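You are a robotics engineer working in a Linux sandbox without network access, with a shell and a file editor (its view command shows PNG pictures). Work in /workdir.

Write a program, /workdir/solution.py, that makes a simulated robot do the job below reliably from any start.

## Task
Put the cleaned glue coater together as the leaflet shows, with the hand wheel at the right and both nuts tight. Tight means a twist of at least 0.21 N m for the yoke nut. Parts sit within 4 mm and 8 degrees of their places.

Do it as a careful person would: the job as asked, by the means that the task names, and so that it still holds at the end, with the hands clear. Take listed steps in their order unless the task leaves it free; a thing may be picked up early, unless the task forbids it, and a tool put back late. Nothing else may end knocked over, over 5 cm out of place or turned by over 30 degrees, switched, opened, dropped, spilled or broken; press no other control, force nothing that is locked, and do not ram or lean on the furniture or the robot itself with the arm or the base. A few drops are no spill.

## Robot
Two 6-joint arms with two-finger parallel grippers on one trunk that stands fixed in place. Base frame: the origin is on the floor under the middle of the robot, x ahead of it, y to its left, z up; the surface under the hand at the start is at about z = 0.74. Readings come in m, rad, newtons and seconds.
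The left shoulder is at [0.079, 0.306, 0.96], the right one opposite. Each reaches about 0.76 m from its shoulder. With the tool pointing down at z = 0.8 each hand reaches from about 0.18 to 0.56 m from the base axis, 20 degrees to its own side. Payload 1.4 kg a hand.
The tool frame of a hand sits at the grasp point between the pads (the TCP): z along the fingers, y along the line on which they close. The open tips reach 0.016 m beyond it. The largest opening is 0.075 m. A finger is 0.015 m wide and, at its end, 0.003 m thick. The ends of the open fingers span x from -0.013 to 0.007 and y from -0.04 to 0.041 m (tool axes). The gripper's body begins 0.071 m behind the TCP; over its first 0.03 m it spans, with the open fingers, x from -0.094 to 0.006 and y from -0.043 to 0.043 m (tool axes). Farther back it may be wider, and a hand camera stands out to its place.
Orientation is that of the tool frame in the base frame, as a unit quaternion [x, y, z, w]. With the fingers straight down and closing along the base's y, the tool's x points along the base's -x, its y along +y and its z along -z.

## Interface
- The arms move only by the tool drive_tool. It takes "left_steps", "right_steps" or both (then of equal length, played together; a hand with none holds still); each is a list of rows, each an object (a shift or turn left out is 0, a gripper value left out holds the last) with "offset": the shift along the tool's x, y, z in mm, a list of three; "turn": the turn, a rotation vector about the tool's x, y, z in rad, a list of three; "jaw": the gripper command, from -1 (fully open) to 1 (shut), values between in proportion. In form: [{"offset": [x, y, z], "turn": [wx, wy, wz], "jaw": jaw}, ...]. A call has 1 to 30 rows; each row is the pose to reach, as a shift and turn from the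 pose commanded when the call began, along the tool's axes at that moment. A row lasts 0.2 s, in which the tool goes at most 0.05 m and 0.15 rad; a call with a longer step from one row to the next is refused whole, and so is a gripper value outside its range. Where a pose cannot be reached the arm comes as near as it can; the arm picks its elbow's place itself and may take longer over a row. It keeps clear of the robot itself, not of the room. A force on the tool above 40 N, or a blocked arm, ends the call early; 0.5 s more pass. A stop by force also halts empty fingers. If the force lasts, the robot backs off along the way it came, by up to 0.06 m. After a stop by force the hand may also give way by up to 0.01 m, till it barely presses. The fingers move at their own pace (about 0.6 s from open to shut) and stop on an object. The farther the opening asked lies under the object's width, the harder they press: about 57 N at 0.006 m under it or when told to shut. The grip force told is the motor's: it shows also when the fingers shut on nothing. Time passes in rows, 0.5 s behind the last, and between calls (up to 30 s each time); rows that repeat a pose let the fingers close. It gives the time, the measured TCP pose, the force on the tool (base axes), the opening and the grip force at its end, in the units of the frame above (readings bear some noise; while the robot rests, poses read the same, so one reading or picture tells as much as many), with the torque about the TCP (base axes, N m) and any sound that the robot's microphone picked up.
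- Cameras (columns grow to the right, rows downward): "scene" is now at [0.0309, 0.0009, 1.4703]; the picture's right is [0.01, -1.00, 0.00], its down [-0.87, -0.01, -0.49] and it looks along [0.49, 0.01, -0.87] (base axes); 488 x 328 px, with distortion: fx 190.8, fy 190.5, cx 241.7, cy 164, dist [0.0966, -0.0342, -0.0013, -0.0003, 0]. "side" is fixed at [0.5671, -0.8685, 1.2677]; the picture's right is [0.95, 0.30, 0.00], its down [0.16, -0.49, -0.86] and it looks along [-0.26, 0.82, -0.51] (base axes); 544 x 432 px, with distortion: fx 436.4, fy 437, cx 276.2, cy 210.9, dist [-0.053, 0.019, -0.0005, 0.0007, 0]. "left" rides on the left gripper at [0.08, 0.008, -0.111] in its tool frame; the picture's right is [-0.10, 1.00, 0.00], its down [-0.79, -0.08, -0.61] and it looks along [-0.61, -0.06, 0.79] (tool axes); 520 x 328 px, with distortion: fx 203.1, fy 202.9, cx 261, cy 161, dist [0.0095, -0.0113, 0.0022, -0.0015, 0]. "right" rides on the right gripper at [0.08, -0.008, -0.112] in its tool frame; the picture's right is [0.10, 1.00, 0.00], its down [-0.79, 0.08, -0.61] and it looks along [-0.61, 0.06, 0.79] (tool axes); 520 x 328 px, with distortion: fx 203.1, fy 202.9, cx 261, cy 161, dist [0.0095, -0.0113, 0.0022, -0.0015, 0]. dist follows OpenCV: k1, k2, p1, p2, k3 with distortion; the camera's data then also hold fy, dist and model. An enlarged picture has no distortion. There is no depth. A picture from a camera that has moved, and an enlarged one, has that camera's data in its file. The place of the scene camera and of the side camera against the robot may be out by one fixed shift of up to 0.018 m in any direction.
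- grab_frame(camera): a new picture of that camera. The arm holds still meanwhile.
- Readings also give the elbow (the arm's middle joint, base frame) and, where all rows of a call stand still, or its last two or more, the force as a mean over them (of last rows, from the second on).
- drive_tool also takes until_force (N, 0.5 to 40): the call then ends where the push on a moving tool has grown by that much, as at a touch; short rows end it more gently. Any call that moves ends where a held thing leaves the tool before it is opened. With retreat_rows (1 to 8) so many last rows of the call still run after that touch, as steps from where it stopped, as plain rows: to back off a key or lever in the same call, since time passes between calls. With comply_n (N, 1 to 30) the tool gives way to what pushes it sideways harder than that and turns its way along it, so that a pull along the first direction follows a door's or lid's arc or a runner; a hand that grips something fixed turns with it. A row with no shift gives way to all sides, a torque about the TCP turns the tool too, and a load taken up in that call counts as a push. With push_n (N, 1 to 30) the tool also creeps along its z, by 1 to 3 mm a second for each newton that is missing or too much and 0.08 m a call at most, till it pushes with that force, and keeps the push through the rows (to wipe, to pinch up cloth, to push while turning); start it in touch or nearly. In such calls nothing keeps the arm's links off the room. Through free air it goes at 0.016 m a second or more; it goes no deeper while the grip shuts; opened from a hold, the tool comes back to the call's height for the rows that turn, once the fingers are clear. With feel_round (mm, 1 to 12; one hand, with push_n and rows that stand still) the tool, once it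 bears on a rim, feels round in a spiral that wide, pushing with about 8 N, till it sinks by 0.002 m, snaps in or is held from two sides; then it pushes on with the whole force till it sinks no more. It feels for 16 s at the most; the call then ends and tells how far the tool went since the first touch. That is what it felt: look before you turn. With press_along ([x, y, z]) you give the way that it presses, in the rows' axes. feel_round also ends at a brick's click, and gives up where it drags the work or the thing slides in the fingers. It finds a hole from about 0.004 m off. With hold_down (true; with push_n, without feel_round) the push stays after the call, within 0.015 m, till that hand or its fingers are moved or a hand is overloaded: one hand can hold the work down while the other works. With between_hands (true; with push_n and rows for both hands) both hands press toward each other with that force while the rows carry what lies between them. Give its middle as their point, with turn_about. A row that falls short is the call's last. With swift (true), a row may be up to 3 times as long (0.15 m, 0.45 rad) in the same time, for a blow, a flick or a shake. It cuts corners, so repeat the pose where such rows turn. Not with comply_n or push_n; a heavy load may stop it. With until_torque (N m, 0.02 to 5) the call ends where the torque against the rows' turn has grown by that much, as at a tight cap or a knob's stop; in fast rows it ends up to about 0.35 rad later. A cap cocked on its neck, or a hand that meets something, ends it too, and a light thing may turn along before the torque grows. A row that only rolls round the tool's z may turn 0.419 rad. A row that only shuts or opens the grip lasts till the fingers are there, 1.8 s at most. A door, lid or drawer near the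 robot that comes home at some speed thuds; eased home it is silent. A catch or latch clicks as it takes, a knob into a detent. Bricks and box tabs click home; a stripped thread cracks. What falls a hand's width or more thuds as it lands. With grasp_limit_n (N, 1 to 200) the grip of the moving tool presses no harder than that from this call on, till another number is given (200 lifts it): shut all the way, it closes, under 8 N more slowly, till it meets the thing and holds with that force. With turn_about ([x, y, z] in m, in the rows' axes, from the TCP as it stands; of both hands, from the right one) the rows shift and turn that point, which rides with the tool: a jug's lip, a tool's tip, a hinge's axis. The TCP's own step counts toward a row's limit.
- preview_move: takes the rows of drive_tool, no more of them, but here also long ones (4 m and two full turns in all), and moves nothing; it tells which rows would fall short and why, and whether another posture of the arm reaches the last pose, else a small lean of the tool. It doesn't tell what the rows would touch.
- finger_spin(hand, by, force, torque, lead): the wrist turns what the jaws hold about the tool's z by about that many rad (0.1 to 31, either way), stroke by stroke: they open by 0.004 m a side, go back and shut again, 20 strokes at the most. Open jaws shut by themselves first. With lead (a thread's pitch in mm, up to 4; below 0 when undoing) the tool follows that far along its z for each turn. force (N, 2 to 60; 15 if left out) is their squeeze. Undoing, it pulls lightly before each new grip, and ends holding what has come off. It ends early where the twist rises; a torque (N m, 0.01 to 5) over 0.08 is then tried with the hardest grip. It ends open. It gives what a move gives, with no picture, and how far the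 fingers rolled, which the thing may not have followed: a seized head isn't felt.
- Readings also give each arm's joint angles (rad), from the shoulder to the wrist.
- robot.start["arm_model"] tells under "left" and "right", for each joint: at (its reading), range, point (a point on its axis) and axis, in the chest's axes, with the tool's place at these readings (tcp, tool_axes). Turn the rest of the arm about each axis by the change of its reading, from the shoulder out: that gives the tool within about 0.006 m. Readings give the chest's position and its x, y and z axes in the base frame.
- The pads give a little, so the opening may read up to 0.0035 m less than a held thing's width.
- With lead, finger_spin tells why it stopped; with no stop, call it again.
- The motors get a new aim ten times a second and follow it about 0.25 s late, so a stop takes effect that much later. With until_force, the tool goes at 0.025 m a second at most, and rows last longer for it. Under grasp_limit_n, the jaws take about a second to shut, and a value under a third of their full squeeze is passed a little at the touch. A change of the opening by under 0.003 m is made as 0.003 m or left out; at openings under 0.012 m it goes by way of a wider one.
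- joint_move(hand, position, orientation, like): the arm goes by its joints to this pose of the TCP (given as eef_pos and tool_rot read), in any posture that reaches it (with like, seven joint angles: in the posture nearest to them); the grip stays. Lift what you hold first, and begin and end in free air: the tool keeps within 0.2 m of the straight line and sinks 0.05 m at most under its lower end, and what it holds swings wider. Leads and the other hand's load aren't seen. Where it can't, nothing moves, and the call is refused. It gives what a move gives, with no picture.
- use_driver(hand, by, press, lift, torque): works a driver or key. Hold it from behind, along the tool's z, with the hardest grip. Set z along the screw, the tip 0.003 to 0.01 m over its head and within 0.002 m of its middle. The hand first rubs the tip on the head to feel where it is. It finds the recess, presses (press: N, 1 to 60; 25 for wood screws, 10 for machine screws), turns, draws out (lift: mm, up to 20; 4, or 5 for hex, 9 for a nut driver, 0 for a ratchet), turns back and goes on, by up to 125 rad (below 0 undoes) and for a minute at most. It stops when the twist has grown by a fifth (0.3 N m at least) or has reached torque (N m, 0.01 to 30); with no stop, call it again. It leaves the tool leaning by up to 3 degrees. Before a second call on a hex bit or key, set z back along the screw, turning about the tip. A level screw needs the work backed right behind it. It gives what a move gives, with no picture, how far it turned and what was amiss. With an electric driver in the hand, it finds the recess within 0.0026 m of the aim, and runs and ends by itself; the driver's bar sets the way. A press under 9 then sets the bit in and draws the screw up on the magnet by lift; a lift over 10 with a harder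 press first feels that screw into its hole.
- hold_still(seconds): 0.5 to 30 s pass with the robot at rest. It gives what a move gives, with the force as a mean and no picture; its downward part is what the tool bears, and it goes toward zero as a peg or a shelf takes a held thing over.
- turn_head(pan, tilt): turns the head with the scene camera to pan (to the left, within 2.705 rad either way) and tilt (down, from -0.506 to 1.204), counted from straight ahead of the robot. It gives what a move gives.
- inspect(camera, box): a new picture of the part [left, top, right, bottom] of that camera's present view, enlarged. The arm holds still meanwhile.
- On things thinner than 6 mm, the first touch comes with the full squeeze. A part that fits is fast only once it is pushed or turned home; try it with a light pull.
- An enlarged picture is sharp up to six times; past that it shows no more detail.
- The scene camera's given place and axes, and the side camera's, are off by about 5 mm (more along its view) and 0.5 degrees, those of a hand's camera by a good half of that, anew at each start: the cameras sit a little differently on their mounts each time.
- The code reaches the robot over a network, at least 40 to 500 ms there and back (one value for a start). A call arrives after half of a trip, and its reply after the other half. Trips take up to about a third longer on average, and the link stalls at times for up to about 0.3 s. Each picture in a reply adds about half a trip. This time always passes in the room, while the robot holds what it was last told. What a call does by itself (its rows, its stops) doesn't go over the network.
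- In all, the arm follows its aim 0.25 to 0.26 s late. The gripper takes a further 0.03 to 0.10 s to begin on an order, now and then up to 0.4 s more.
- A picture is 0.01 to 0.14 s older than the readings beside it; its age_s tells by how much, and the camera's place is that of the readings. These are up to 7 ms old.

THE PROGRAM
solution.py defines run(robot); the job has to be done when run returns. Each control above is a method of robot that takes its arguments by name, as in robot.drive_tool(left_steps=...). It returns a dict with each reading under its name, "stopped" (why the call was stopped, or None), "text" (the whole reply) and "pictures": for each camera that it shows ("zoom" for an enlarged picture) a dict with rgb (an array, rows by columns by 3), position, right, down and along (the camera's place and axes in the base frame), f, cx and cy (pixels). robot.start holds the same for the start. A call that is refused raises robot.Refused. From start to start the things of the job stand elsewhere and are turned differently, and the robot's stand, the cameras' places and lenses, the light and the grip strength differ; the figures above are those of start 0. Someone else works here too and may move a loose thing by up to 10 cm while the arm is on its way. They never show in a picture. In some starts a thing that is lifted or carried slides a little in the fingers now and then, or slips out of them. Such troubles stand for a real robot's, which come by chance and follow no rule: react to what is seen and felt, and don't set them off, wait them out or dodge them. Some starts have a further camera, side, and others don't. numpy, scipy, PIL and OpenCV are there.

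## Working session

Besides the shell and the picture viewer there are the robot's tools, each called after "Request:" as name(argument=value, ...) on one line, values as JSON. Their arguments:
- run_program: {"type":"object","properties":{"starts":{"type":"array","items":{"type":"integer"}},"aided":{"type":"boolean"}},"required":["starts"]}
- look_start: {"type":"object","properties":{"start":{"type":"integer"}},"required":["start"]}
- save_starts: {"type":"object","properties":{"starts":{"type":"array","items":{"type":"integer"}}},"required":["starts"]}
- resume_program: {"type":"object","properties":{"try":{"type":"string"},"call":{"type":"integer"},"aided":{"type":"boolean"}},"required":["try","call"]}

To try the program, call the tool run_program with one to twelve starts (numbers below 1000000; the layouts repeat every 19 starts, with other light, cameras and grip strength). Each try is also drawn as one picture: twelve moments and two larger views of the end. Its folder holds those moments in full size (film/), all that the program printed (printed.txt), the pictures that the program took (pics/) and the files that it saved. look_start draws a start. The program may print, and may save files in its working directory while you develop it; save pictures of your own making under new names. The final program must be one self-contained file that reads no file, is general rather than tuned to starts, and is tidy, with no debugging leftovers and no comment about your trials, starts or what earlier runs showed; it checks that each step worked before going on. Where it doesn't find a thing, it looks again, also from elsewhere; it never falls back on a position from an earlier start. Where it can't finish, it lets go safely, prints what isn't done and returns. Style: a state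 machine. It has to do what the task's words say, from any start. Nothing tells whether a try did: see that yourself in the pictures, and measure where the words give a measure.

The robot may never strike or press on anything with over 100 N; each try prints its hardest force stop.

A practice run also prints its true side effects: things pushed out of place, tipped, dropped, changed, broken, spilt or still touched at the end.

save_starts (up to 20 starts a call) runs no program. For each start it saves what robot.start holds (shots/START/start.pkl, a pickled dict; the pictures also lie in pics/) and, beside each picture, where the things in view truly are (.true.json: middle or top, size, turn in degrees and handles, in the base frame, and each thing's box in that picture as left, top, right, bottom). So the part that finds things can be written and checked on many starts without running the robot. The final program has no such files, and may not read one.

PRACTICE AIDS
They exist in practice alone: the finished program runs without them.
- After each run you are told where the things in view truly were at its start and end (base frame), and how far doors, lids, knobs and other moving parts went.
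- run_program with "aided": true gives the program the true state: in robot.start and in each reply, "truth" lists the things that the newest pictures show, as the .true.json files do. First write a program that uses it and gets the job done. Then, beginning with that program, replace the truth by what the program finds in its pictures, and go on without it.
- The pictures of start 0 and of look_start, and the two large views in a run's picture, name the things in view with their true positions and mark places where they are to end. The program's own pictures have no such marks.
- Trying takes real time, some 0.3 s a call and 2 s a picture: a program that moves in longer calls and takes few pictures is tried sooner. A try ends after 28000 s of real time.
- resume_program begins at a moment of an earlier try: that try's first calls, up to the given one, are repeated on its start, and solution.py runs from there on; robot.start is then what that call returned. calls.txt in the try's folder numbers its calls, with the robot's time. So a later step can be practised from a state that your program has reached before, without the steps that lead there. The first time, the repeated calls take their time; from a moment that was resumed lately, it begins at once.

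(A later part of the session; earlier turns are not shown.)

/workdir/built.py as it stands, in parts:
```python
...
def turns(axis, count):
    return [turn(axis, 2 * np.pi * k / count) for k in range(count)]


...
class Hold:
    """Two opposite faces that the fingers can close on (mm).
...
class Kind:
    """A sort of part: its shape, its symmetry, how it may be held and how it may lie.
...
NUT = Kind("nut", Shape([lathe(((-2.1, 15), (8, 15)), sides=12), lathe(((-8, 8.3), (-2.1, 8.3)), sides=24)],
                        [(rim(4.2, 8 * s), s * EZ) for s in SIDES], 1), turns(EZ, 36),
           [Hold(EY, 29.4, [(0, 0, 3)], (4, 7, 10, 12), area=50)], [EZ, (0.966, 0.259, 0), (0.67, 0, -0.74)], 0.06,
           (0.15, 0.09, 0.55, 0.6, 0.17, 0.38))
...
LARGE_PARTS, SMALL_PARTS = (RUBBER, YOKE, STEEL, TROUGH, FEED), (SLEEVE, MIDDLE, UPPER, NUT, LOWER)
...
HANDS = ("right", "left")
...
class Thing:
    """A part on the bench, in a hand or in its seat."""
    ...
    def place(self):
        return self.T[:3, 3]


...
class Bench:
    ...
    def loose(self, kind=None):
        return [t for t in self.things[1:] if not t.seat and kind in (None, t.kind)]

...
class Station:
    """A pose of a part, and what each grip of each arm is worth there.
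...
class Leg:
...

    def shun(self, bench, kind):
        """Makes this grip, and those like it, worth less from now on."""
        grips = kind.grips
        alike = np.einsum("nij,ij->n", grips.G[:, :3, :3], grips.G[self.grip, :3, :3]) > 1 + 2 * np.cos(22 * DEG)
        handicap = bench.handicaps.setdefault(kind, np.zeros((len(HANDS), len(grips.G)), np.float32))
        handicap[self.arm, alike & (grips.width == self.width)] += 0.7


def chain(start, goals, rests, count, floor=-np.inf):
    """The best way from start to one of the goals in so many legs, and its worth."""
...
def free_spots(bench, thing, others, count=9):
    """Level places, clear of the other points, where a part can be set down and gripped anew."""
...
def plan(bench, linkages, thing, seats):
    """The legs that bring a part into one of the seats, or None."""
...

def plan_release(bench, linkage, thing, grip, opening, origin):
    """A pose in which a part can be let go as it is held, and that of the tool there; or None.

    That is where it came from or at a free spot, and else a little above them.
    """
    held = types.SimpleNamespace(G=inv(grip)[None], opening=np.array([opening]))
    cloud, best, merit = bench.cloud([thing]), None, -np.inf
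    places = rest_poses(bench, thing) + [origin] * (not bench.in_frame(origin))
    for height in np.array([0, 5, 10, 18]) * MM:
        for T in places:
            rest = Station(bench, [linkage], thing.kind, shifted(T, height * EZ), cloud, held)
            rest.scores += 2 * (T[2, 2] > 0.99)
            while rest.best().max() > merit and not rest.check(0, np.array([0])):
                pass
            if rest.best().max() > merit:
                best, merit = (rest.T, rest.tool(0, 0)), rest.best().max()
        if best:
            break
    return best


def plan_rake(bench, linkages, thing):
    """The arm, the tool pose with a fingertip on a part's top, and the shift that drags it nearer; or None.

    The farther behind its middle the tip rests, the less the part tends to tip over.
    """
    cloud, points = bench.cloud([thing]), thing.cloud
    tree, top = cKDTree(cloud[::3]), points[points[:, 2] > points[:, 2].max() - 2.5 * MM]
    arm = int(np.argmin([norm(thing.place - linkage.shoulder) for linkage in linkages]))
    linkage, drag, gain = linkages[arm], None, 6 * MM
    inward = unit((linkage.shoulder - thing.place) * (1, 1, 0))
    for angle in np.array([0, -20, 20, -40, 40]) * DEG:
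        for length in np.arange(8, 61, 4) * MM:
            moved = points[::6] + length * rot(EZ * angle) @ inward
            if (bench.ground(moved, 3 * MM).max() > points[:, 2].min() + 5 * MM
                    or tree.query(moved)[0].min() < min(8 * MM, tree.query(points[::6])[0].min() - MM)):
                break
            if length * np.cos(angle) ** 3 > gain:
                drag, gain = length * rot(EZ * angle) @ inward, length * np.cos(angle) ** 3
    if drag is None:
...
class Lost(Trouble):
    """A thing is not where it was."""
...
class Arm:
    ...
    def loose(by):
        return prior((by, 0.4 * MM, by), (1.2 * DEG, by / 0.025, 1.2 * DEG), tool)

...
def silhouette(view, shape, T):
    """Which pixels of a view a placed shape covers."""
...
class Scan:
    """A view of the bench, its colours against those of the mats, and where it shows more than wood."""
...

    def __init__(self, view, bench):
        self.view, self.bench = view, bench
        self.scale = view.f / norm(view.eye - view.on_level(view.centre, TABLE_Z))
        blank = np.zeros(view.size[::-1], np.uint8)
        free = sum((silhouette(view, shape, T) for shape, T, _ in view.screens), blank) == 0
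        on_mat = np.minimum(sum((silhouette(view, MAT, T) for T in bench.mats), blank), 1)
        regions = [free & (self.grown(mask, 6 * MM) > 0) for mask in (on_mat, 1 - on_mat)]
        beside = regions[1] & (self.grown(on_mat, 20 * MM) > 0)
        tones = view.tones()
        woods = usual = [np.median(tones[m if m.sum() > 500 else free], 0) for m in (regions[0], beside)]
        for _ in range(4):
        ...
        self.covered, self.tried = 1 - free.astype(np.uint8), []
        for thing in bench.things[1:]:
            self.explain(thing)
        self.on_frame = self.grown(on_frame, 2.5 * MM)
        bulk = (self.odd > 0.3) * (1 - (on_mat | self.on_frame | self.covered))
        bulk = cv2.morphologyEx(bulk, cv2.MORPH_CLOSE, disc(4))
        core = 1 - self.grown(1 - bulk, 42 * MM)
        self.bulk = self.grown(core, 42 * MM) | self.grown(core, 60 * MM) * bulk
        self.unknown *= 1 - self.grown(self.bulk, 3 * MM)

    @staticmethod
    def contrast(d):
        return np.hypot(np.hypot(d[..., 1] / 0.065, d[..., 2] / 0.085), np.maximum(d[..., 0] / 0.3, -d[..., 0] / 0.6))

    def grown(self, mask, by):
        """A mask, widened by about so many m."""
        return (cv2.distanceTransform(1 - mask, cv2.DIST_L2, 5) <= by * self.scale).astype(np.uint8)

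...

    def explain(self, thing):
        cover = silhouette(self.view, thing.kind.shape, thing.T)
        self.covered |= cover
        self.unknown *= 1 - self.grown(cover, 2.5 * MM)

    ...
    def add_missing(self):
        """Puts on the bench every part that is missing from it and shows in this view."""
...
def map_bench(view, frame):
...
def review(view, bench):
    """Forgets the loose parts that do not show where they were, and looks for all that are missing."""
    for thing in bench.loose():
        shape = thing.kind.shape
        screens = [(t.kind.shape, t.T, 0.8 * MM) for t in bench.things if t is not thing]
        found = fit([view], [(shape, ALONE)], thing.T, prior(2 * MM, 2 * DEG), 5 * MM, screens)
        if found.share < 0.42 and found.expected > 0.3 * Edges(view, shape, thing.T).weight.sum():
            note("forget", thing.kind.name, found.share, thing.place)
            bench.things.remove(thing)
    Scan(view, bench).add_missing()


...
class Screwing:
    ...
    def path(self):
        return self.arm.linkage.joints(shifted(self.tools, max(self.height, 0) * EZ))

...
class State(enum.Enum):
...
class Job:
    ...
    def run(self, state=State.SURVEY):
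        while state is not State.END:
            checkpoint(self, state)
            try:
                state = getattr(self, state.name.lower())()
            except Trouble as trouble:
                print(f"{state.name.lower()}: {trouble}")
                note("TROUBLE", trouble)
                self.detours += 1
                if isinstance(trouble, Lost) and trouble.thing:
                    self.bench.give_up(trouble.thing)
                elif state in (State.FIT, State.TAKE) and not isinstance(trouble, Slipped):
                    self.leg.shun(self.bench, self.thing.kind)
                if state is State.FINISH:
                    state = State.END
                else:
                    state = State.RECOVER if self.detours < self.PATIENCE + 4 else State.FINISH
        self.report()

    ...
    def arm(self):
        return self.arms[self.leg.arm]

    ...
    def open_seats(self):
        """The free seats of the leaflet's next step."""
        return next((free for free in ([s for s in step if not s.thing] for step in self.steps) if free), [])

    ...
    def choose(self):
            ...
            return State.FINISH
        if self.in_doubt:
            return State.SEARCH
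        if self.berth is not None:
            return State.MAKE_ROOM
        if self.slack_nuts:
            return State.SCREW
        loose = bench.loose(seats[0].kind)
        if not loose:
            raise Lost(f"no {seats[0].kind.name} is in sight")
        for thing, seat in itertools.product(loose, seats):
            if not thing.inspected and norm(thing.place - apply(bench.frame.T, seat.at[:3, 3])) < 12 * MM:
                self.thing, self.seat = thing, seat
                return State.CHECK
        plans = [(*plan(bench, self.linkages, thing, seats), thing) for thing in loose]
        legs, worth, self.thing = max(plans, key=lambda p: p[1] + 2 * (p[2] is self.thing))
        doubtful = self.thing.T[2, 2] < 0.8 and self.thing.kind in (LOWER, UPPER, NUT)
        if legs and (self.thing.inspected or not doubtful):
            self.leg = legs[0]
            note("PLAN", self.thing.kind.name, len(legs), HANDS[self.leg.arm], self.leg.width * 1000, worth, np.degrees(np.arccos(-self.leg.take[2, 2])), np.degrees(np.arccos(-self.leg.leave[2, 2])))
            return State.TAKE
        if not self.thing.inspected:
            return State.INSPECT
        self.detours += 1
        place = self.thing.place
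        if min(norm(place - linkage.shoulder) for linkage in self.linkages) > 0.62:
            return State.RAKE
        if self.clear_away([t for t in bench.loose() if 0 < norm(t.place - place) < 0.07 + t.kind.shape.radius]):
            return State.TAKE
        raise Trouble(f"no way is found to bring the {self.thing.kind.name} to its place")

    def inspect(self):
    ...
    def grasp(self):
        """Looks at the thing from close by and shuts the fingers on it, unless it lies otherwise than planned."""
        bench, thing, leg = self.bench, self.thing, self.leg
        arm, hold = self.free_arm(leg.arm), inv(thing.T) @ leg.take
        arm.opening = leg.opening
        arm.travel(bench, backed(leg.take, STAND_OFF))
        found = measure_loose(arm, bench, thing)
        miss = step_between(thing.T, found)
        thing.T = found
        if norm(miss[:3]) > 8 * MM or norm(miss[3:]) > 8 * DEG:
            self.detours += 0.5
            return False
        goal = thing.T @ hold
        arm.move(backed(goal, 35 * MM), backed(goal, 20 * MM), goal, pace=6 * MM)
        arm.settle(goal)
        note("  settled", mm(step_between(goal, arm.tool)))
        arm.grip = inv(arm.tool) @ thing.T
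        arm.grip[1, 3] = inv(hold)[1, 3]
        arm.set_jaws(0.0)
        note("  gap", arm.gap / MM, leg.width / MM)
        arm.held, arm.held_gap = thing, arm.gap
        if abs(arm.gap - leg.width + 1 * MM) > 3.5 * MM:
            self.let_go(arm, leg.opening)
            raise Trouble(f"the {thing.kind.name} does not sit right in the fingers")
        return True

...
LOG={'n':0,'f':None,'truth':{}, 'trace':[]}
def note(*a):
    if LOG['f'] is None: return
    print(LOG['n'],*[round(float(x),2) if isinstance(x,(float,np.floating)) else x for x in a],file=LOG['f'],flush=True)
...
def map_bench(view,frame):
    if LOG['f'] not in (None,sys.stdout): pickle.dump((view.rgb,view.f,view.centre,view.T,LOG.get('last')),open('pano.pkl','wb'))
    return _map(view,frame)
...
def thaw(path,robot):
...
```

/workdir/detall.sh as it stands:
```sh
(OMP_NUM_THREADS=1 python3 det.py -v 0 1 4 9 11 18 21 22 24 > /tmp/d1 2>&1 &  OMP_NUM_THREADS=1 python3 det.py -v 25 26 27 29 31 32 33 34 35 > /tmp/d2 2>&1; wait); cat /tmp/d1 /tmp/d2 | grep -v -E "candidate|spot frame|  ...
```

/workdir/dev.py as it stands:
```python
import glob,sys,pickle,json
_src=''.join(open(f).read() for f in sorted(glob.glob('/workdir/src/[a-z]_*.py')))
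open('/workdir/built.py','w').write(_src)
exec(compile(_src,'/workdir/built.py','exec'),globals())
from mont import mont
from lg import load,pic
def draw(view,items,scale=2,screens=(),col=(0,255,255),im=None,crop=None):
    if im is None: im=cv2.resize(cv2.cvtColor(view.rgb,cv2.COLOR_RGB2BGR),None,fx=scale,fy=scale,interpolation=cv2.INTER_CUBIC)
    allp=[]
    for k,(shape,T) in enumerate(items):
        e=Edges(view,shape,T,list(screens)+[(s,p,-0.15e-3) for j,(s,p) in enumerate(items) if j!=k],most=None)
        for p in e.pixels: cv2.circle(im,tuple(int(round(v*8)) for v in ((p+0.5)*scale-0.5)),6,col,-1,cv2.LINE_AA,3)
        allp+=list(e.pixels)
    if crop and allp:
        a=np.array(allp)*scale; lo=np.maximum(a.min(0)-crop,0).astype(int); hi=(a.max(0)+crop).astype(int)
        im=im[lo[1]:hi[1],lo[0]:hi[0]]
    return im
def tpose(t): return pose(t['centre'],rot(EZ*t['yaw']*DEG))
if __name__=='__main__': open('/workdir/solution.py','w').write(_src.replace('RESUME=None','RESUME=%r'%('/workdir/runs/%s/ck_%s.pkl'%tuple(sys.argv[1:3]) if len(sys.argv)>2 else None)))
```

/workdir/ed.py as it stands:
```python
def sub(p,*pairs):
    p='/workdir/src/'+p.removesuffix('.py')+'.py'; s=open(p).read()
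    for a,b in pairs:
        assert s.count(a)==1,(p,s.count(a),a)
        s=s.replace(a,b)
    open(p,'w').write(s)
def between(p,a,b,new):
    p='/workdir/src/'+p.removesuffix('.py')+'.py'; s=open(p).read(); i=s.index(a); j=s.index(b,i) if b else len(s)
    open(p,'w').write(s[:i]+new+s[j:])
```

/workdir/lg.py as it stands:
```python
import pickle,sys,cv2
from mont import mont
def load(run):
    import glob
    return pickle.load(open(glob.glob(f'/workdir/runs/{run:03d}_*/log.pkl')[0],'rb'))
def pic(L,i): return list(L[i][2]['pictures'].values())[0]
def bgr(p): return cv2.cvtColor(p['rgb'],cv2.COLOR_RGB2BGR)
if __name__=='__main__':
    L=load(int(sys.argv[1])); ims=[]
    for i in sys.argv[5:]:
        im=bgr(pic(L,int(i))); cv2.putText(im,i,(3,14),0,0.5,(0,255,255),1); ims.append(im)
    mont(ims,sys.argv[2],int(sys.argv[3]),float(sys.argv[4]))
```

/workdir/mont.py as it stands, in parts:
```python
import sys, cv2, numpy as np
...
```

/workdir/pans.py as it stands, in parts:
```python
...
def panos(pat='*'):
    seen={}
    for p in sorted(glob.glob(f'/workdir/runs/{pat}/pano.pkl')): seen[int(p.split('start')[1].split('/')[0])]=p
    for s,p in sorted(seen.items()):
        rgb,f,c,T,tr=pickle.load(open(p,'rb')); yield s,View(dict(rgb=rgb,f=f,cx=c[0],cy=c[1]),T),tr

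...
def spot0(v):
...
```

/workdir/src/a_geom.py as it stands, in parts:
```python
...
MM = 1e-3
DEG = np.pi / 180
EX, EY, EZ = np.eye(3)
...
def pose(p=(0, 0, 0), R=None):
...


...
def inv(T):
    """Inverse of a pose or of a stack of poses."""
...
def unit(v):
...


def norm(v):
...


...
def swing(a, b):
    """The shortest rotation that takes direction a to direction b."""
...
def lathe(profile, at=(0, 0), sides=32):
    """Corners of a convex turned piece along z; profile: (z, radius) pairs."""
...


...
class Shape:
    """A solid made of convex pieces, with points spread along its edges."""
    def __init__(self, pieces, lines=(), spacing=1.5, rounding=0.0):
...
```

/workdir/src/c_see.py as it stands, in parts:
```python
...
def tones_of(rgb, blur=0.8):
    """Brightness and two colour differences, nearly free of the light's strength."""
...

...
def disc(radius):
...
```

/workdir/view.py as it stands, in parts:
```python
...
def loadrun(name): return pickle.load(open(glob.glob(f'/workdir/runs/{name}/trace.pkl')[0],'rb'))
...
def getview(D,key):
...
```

```bash
cd /workdir && cat > /tmp/e2.py <<'E'
import sys; sys.path.insert(0,'/workdir')
from ed import *
sub('h_survey',('''        self.unknown *= 1 - self.grown(self.bulk, 3 * MM)
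''','''        self.unknown *= 1 - self.grown(self.bulk, 3 * MM) * (1 - self.changed(earlier))
        for shape, T in bench.stands:
            self.unknown *= 1 - self.grown(silhouette(view, shape, T), 1.5 * MM)
'''),
('''    def __init__(self, view, bench):
        self.view, self.bench = view, bench
''','''    def __init__(self, view, bench, earlier=None):
        self.view, self.bench = view, bench
'''),
('''    def explain(self, thing):
''','''    def changed(self, earlier):
        """Where the view differs from an earlier picture out of the same place."""
        if earlier is None:
            return 0
        apart = tones_of(self.view.rgb, 1.6) - tones_of(cv2.resize(earlier, tuple(self.view.size)), 1.6)
        apart = self.contrast(apart - np.median(apart[::8, ::8], (0, 1))) > 1
        return self.grown(cv2.morphologyEx(apart.astype(np.uint8), cv2.MORPH_OPEN, disc(2)), 3 * MM)

    def explain(self, thing):
'''),
("    Scan(view, bench).add_missing()\n","    Scan(view, bench, bench.backdrop).add_missing()\n"))
sub('e_plan',('''def plan_release(''','''def plan_fetch(bench, linkages, thing):
    """The leg that takes a small part, gripped from any side as if it were an upright drum, to a free spot; or None."""
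    points = thing.cloud
    middle = (points.min(0) + points.max(0)) / 2
    radius, half = np.linalg.norm((points - middle)[:, :2], axis=1).max() / MM, np.ptp(points[:, 2]) / 2 / MM
    drum = Thing(Kind(thing.kind.name, Shape([lathe(((-half, radius), (half, radius)))]), turns(EZ, 36),
                      [Hold(EY, 2 * radius - 1, [(0, 0, z * half) for z in (0, 0.4)], (4, 8, 12), area=50, spare=6)]),
                 pose(middle))
    cloud = bench.cloud([thing])
    rests = [Station(bench, linkages, drum.kind, pose(spot + half * MM * EZ), cloud)
             for spot in free_spots(bench, thing, np.vstack([cloud, bench.reserved]))]
    legs = chain(Station(bench, linkages, drum.kind, drum.T, cloud), rests, [], 1)[0] if rests else None
    if legs:
        legs[0].start.T, legs[0].goal.T = thing.T, legs[0].leave @ inv(legs[0].take) @ thing.T
    return legs


def plan_release('''),
('''    def shun(self, bench, kind):
        """Makes this grip, and those like it, worth less from now on."""
        grips = kind.grips
''','''    def shun(self, bench):
        """Makes this grip, and those like it, worth less from now on."""
        kind, grips = self.start.kind, self.start.grips
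'''),
("    for angle in np.array([0, -20, 20, -40, 40]) * DEG:","    for angle in np.array([0, -20, 20, -40, 40, -55, 55]) * DEG:"))
E
python3 /tmp/e2.py; cat > /tmp/t4.py <<'E'
import sys; sys.path.insert(0,'/workdir')
from view import *
from pans import *
LOG['f']=sys.stdout
D=loadrun('030_start31'); job,st,_=thaw('runs/030_start31/ck_824.pkl',None); b=job.bench
s,v0,tr=next(panos('030_start31')); LOG['f']=None; F=spot0(v0); b0=map_bench(v0,F); LOG['f']=sys.stdout
b.stands,b.backdrop=b0.stands,b0.backdrop
key=[k for k,v in D['jpg'].items() if v[0]==838][0]; v=getview(D,key)
sc=Scan(v,b,b.backdrop); sc.add_missing()
ch=sc.changed(b.backdrop); im=cv2.cvtColor(v.rgb,cv2.COLOR_RGB2BGR).copy(); im[sc.unknown==0]//=2; im[...,2][ch>0]=255
cv2.imwrite('v/a.png',cv2.resize(im,None,fx=.7,fy=.7,interpolation=cv2.INTER_AREA))
th=b.loose(NUT)[0]; print(th.T)
t0=time.time(); legs,w=plan(b,job.linkages,th,job.open_seats()); print(legs and len(legs),w,time.time()-t0)
legs=plan_fetch(b,job.linkages,th); print(legs and (legs[0].take,legs[0].goal.T),time.time()-t0)
r=plan_rake(b,job.linkages,th); print('rake',r and (r[2]/MM))
job,st,_=thaw(f'runs/030_start6/ck_1749.pkl',None); b=job.bench; L=job.linkages
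th=b.loose(NUT)[0]; th.T=pose((0.678,-0.2,0.7545),swing(EZ,unit((0.591,0.807,0))))
legs=plan_fetch(b,job.linkages,th); print(legs and (legs[0].take,legs[0].goal.T),time.time()-t0)
r=plan_rake(b,job.linkages,th); print('rake',r and (r[2]/MM))
E
OMP_NUM_THREADS=1 python3 /tmp/t4.py
```

```text
0   candidate nut 1.08 0.74 0.81 0.13 [ 0.707 -0.182  0.751]
0 found nut 1.08 [ 0.707 -0.182  0.751]
[[-0.727 -0.186 -0.661  0.707]
 [ 0.137 -0.983  0.126 -0.182]
 [-0.673  0.001  0.74   0.751]
 [ 0.     0.     0.     1.   ]]
2 -4.833143752813339 5.856847047805786
(array([[-0.707,  0.   ,  0.707,  0.696],
       [ 0.   ,  1.   , -0.   , -0.182],
       [-0.707,  0.   , -0.707,  0.761],
       [ 0.   ,  0.   ,  0.   ,  1.   ]]), array([[-0.482,  0.758, -0.439,  0.562],
       [-0.561, -0.652, -0.509,  0.021],
       [-0.673,  0.001,  0.74 ,  0.751],
       [ 0.   ,  0.   ,  0.   ,  1.   ]])) 6.2541515827178955
rake [-27.548  -5.013   0.   ]
(array([[-0.754, -0.174,  0.633,  0.671],
       [-0.133,  0.985,  0.112, -0.2  ],
       [-0.643,  0.   , -0.766,  0.763],
       [ 0.   ,  0.   ,  0.   ,  1.   ]]), array([[ 0.053, -0.039,  0.998,  0.438],
       [-0.805,  0.59 ,  0.066, -0.16 ],
       [-0.591, -0.807,  0.   ,  0.764],
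       [ 0.   ,  0.   ,  0.   ,  1.   ]])) 7.347678184509277
rake None
```

View /workdir/v/a.png

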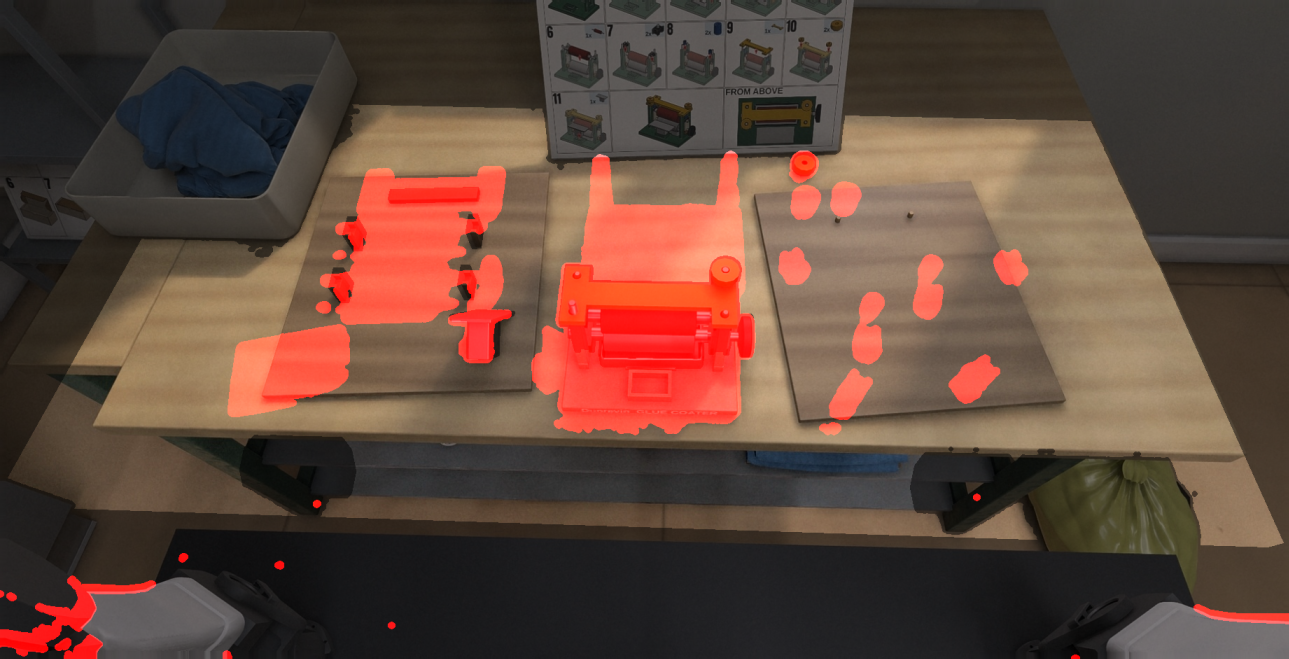

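```bash
cd /workdir && cat > /tmp/e3.py <<'E'
import sys; sys.path.insert(0,'/workdir')
from ed import *
sub('e_plan',("(4, 8, 12), area=50, spare=6)]),","(4, 8, 12), spare=6)]),"),
("""    legs = chain(Station(bench, linkages, drum.kind, drum.T, cloud), rests, [], 1)[0] if rests else None
""","""    for rest in rests:
        rest.scores -= 8 * max(rest.T[0, 3] - 0.42, 0)
    legs = chain(Station(bench, linkages, drum.kind, drum.T, cloud), rests, [], 1)[0] if rests else None
"""))
sub('j_job',("self.leg.shun(self.bench, self.thing.kind)","self.leg.shun(self.bench)"),
("""        if not loose:
            raise Lost(""","""        if not loose:
            self.detours += 2
            raise Lost("""),
("""        place = self.thing.place
        if min(""","""        place = self.thing.place
        legs = plan_fetch(bench, self.linkages, self.thing) if self.thing.kind in SMALL_PARTS else None
        if legs:
            self.leg = legs[0]
            note("FETCH", HANDS[self.leg.arm], self.leg.goal.T[:3, 3])
            return State.TAKE
        if min("""),
("""        if abs(arm.gap - leg.width + 1 * MM) > 3.5 * MM:
""","""        sound = abs(arm.gap - leg.width + 1 * MM) < 3.5 * MM if leg.start.kind is thing.kind else arm.gap > 5 * MM
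        if not sound:
"""))
E
python3 /tmp/e3.py; OMP_NUM_THREADS=1 python3 /tmp/t4.py | tail -18; bash detall.sh; python3 dev.py
```

```text
 [ 0.     0.     0.     1.   ]]
2 -4.833143752813339 5.9825708866119385
(array([[-0.707,  0.   ,  0.707,  0.696],
       [ 0.   ,  1.   , -0.   , -0.182],
       [-0.707,  0.   , -0.707,  0.761],
       [ 0.   ,  0.   ,  0.   ,  1.   ]]), array([[-0.482,  0.758, -0.439,  0.362],
       [-0.561, -0.652, -0.509, -0.199],
       [-0.673,  0.001,  0.74 ,  0.76 ],
       [ 0.   ,  0.   ,  0.   ,  1.   ]])) 6.491342067718506
rake [-27.548  -5.013   0.   ]
(array([[-0.754, -0.174,  0.633,  0.671],
       [-0.133,  0.985,  0.112, -0.2  ],
       [-0.643,  0.   , -0.766,  0.763],
       [ 0.   ,  0.   ,  0.   ,  1.   ]]), array([[-0.225,  0.165,  0.96 ,  0.358],
       [-0.775,  0.567, -0.279, -0.219],
       [-0.591, -0.807,  0.   ,  0.764],
       [ 0.   ,  0.   ,  0.   ,  1.   ]])) 7.959827661514282
rake None
feed 0.73; lower 0.71; 0 frame 0.4 deg front 198 mm -0.0 deg 16 t 1 28 []
middle 0.65; middle 0.62; 1 frame 0.1 deg front 183 mm 2.1 deg 16 t 1 23 []
4 frame -0.1 deg front 204 mm 2.3 deg 16 t 1 7 []
9 frame 0.3 deg front 201 mm -0.1 deg 16 t 1 10 []
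middle 0.63; 11 frame -0.0 deg front 196 mm 0.2 deg 16 t 1 25 []
18 frame -0.5 deg front 215 mm 0.5 deg 16 t 1 15 []
middle 0.63; 21 frame 0.4 deg front 191 mm 0.0 deg 16 t 1 28 []
rubber 0.74; middle 0.7; 22 frame 0.3 deg front 194 mm 0.1 deg 16 t 1 36 []
lower 0.7; 24 frame 0.8 deg front 200 mm 0.3 deg 16 t 1 28 []
middle 0.73; 25 frame 0.3 deg front 189 mm 1.1 deg 16 t 1 26 []
26 frame 0.7 deg front 202 mm -0.4 deg 16 t 1 9 []
27 frame 0.2 deg front 199 mm 0.1 deg 16 t 1 11 ['middle bearing 13 at [0.563, -0.468, 0.75] tilt 90']
middle 0.68; 29 frame 0.2 deg front 198 mm 0.1 deg 16 t 1 16 ['spring sleeve 12 at [0.533, -0.402, 0.747] tilt 90']
31 frame 0.6 deg front 198 mm -6.3 deg 16 t 1 15 []
32 frame 0.6 deg front 193 mm -4.0 deg 16 t 1 13 []
33 frame -0.2 deg front 204 mm -0.3 deg 16 t 1 13 ['spring sleeve 10 at [0.597, -0.4, 0.75] tilt 0']
34 frame -0.1 deg front 189 mm -6.2 deg 16 t 1 10 []
35 frame -0.2 deg front 194 mm 0.4 deg 16 t 1 16 []
```

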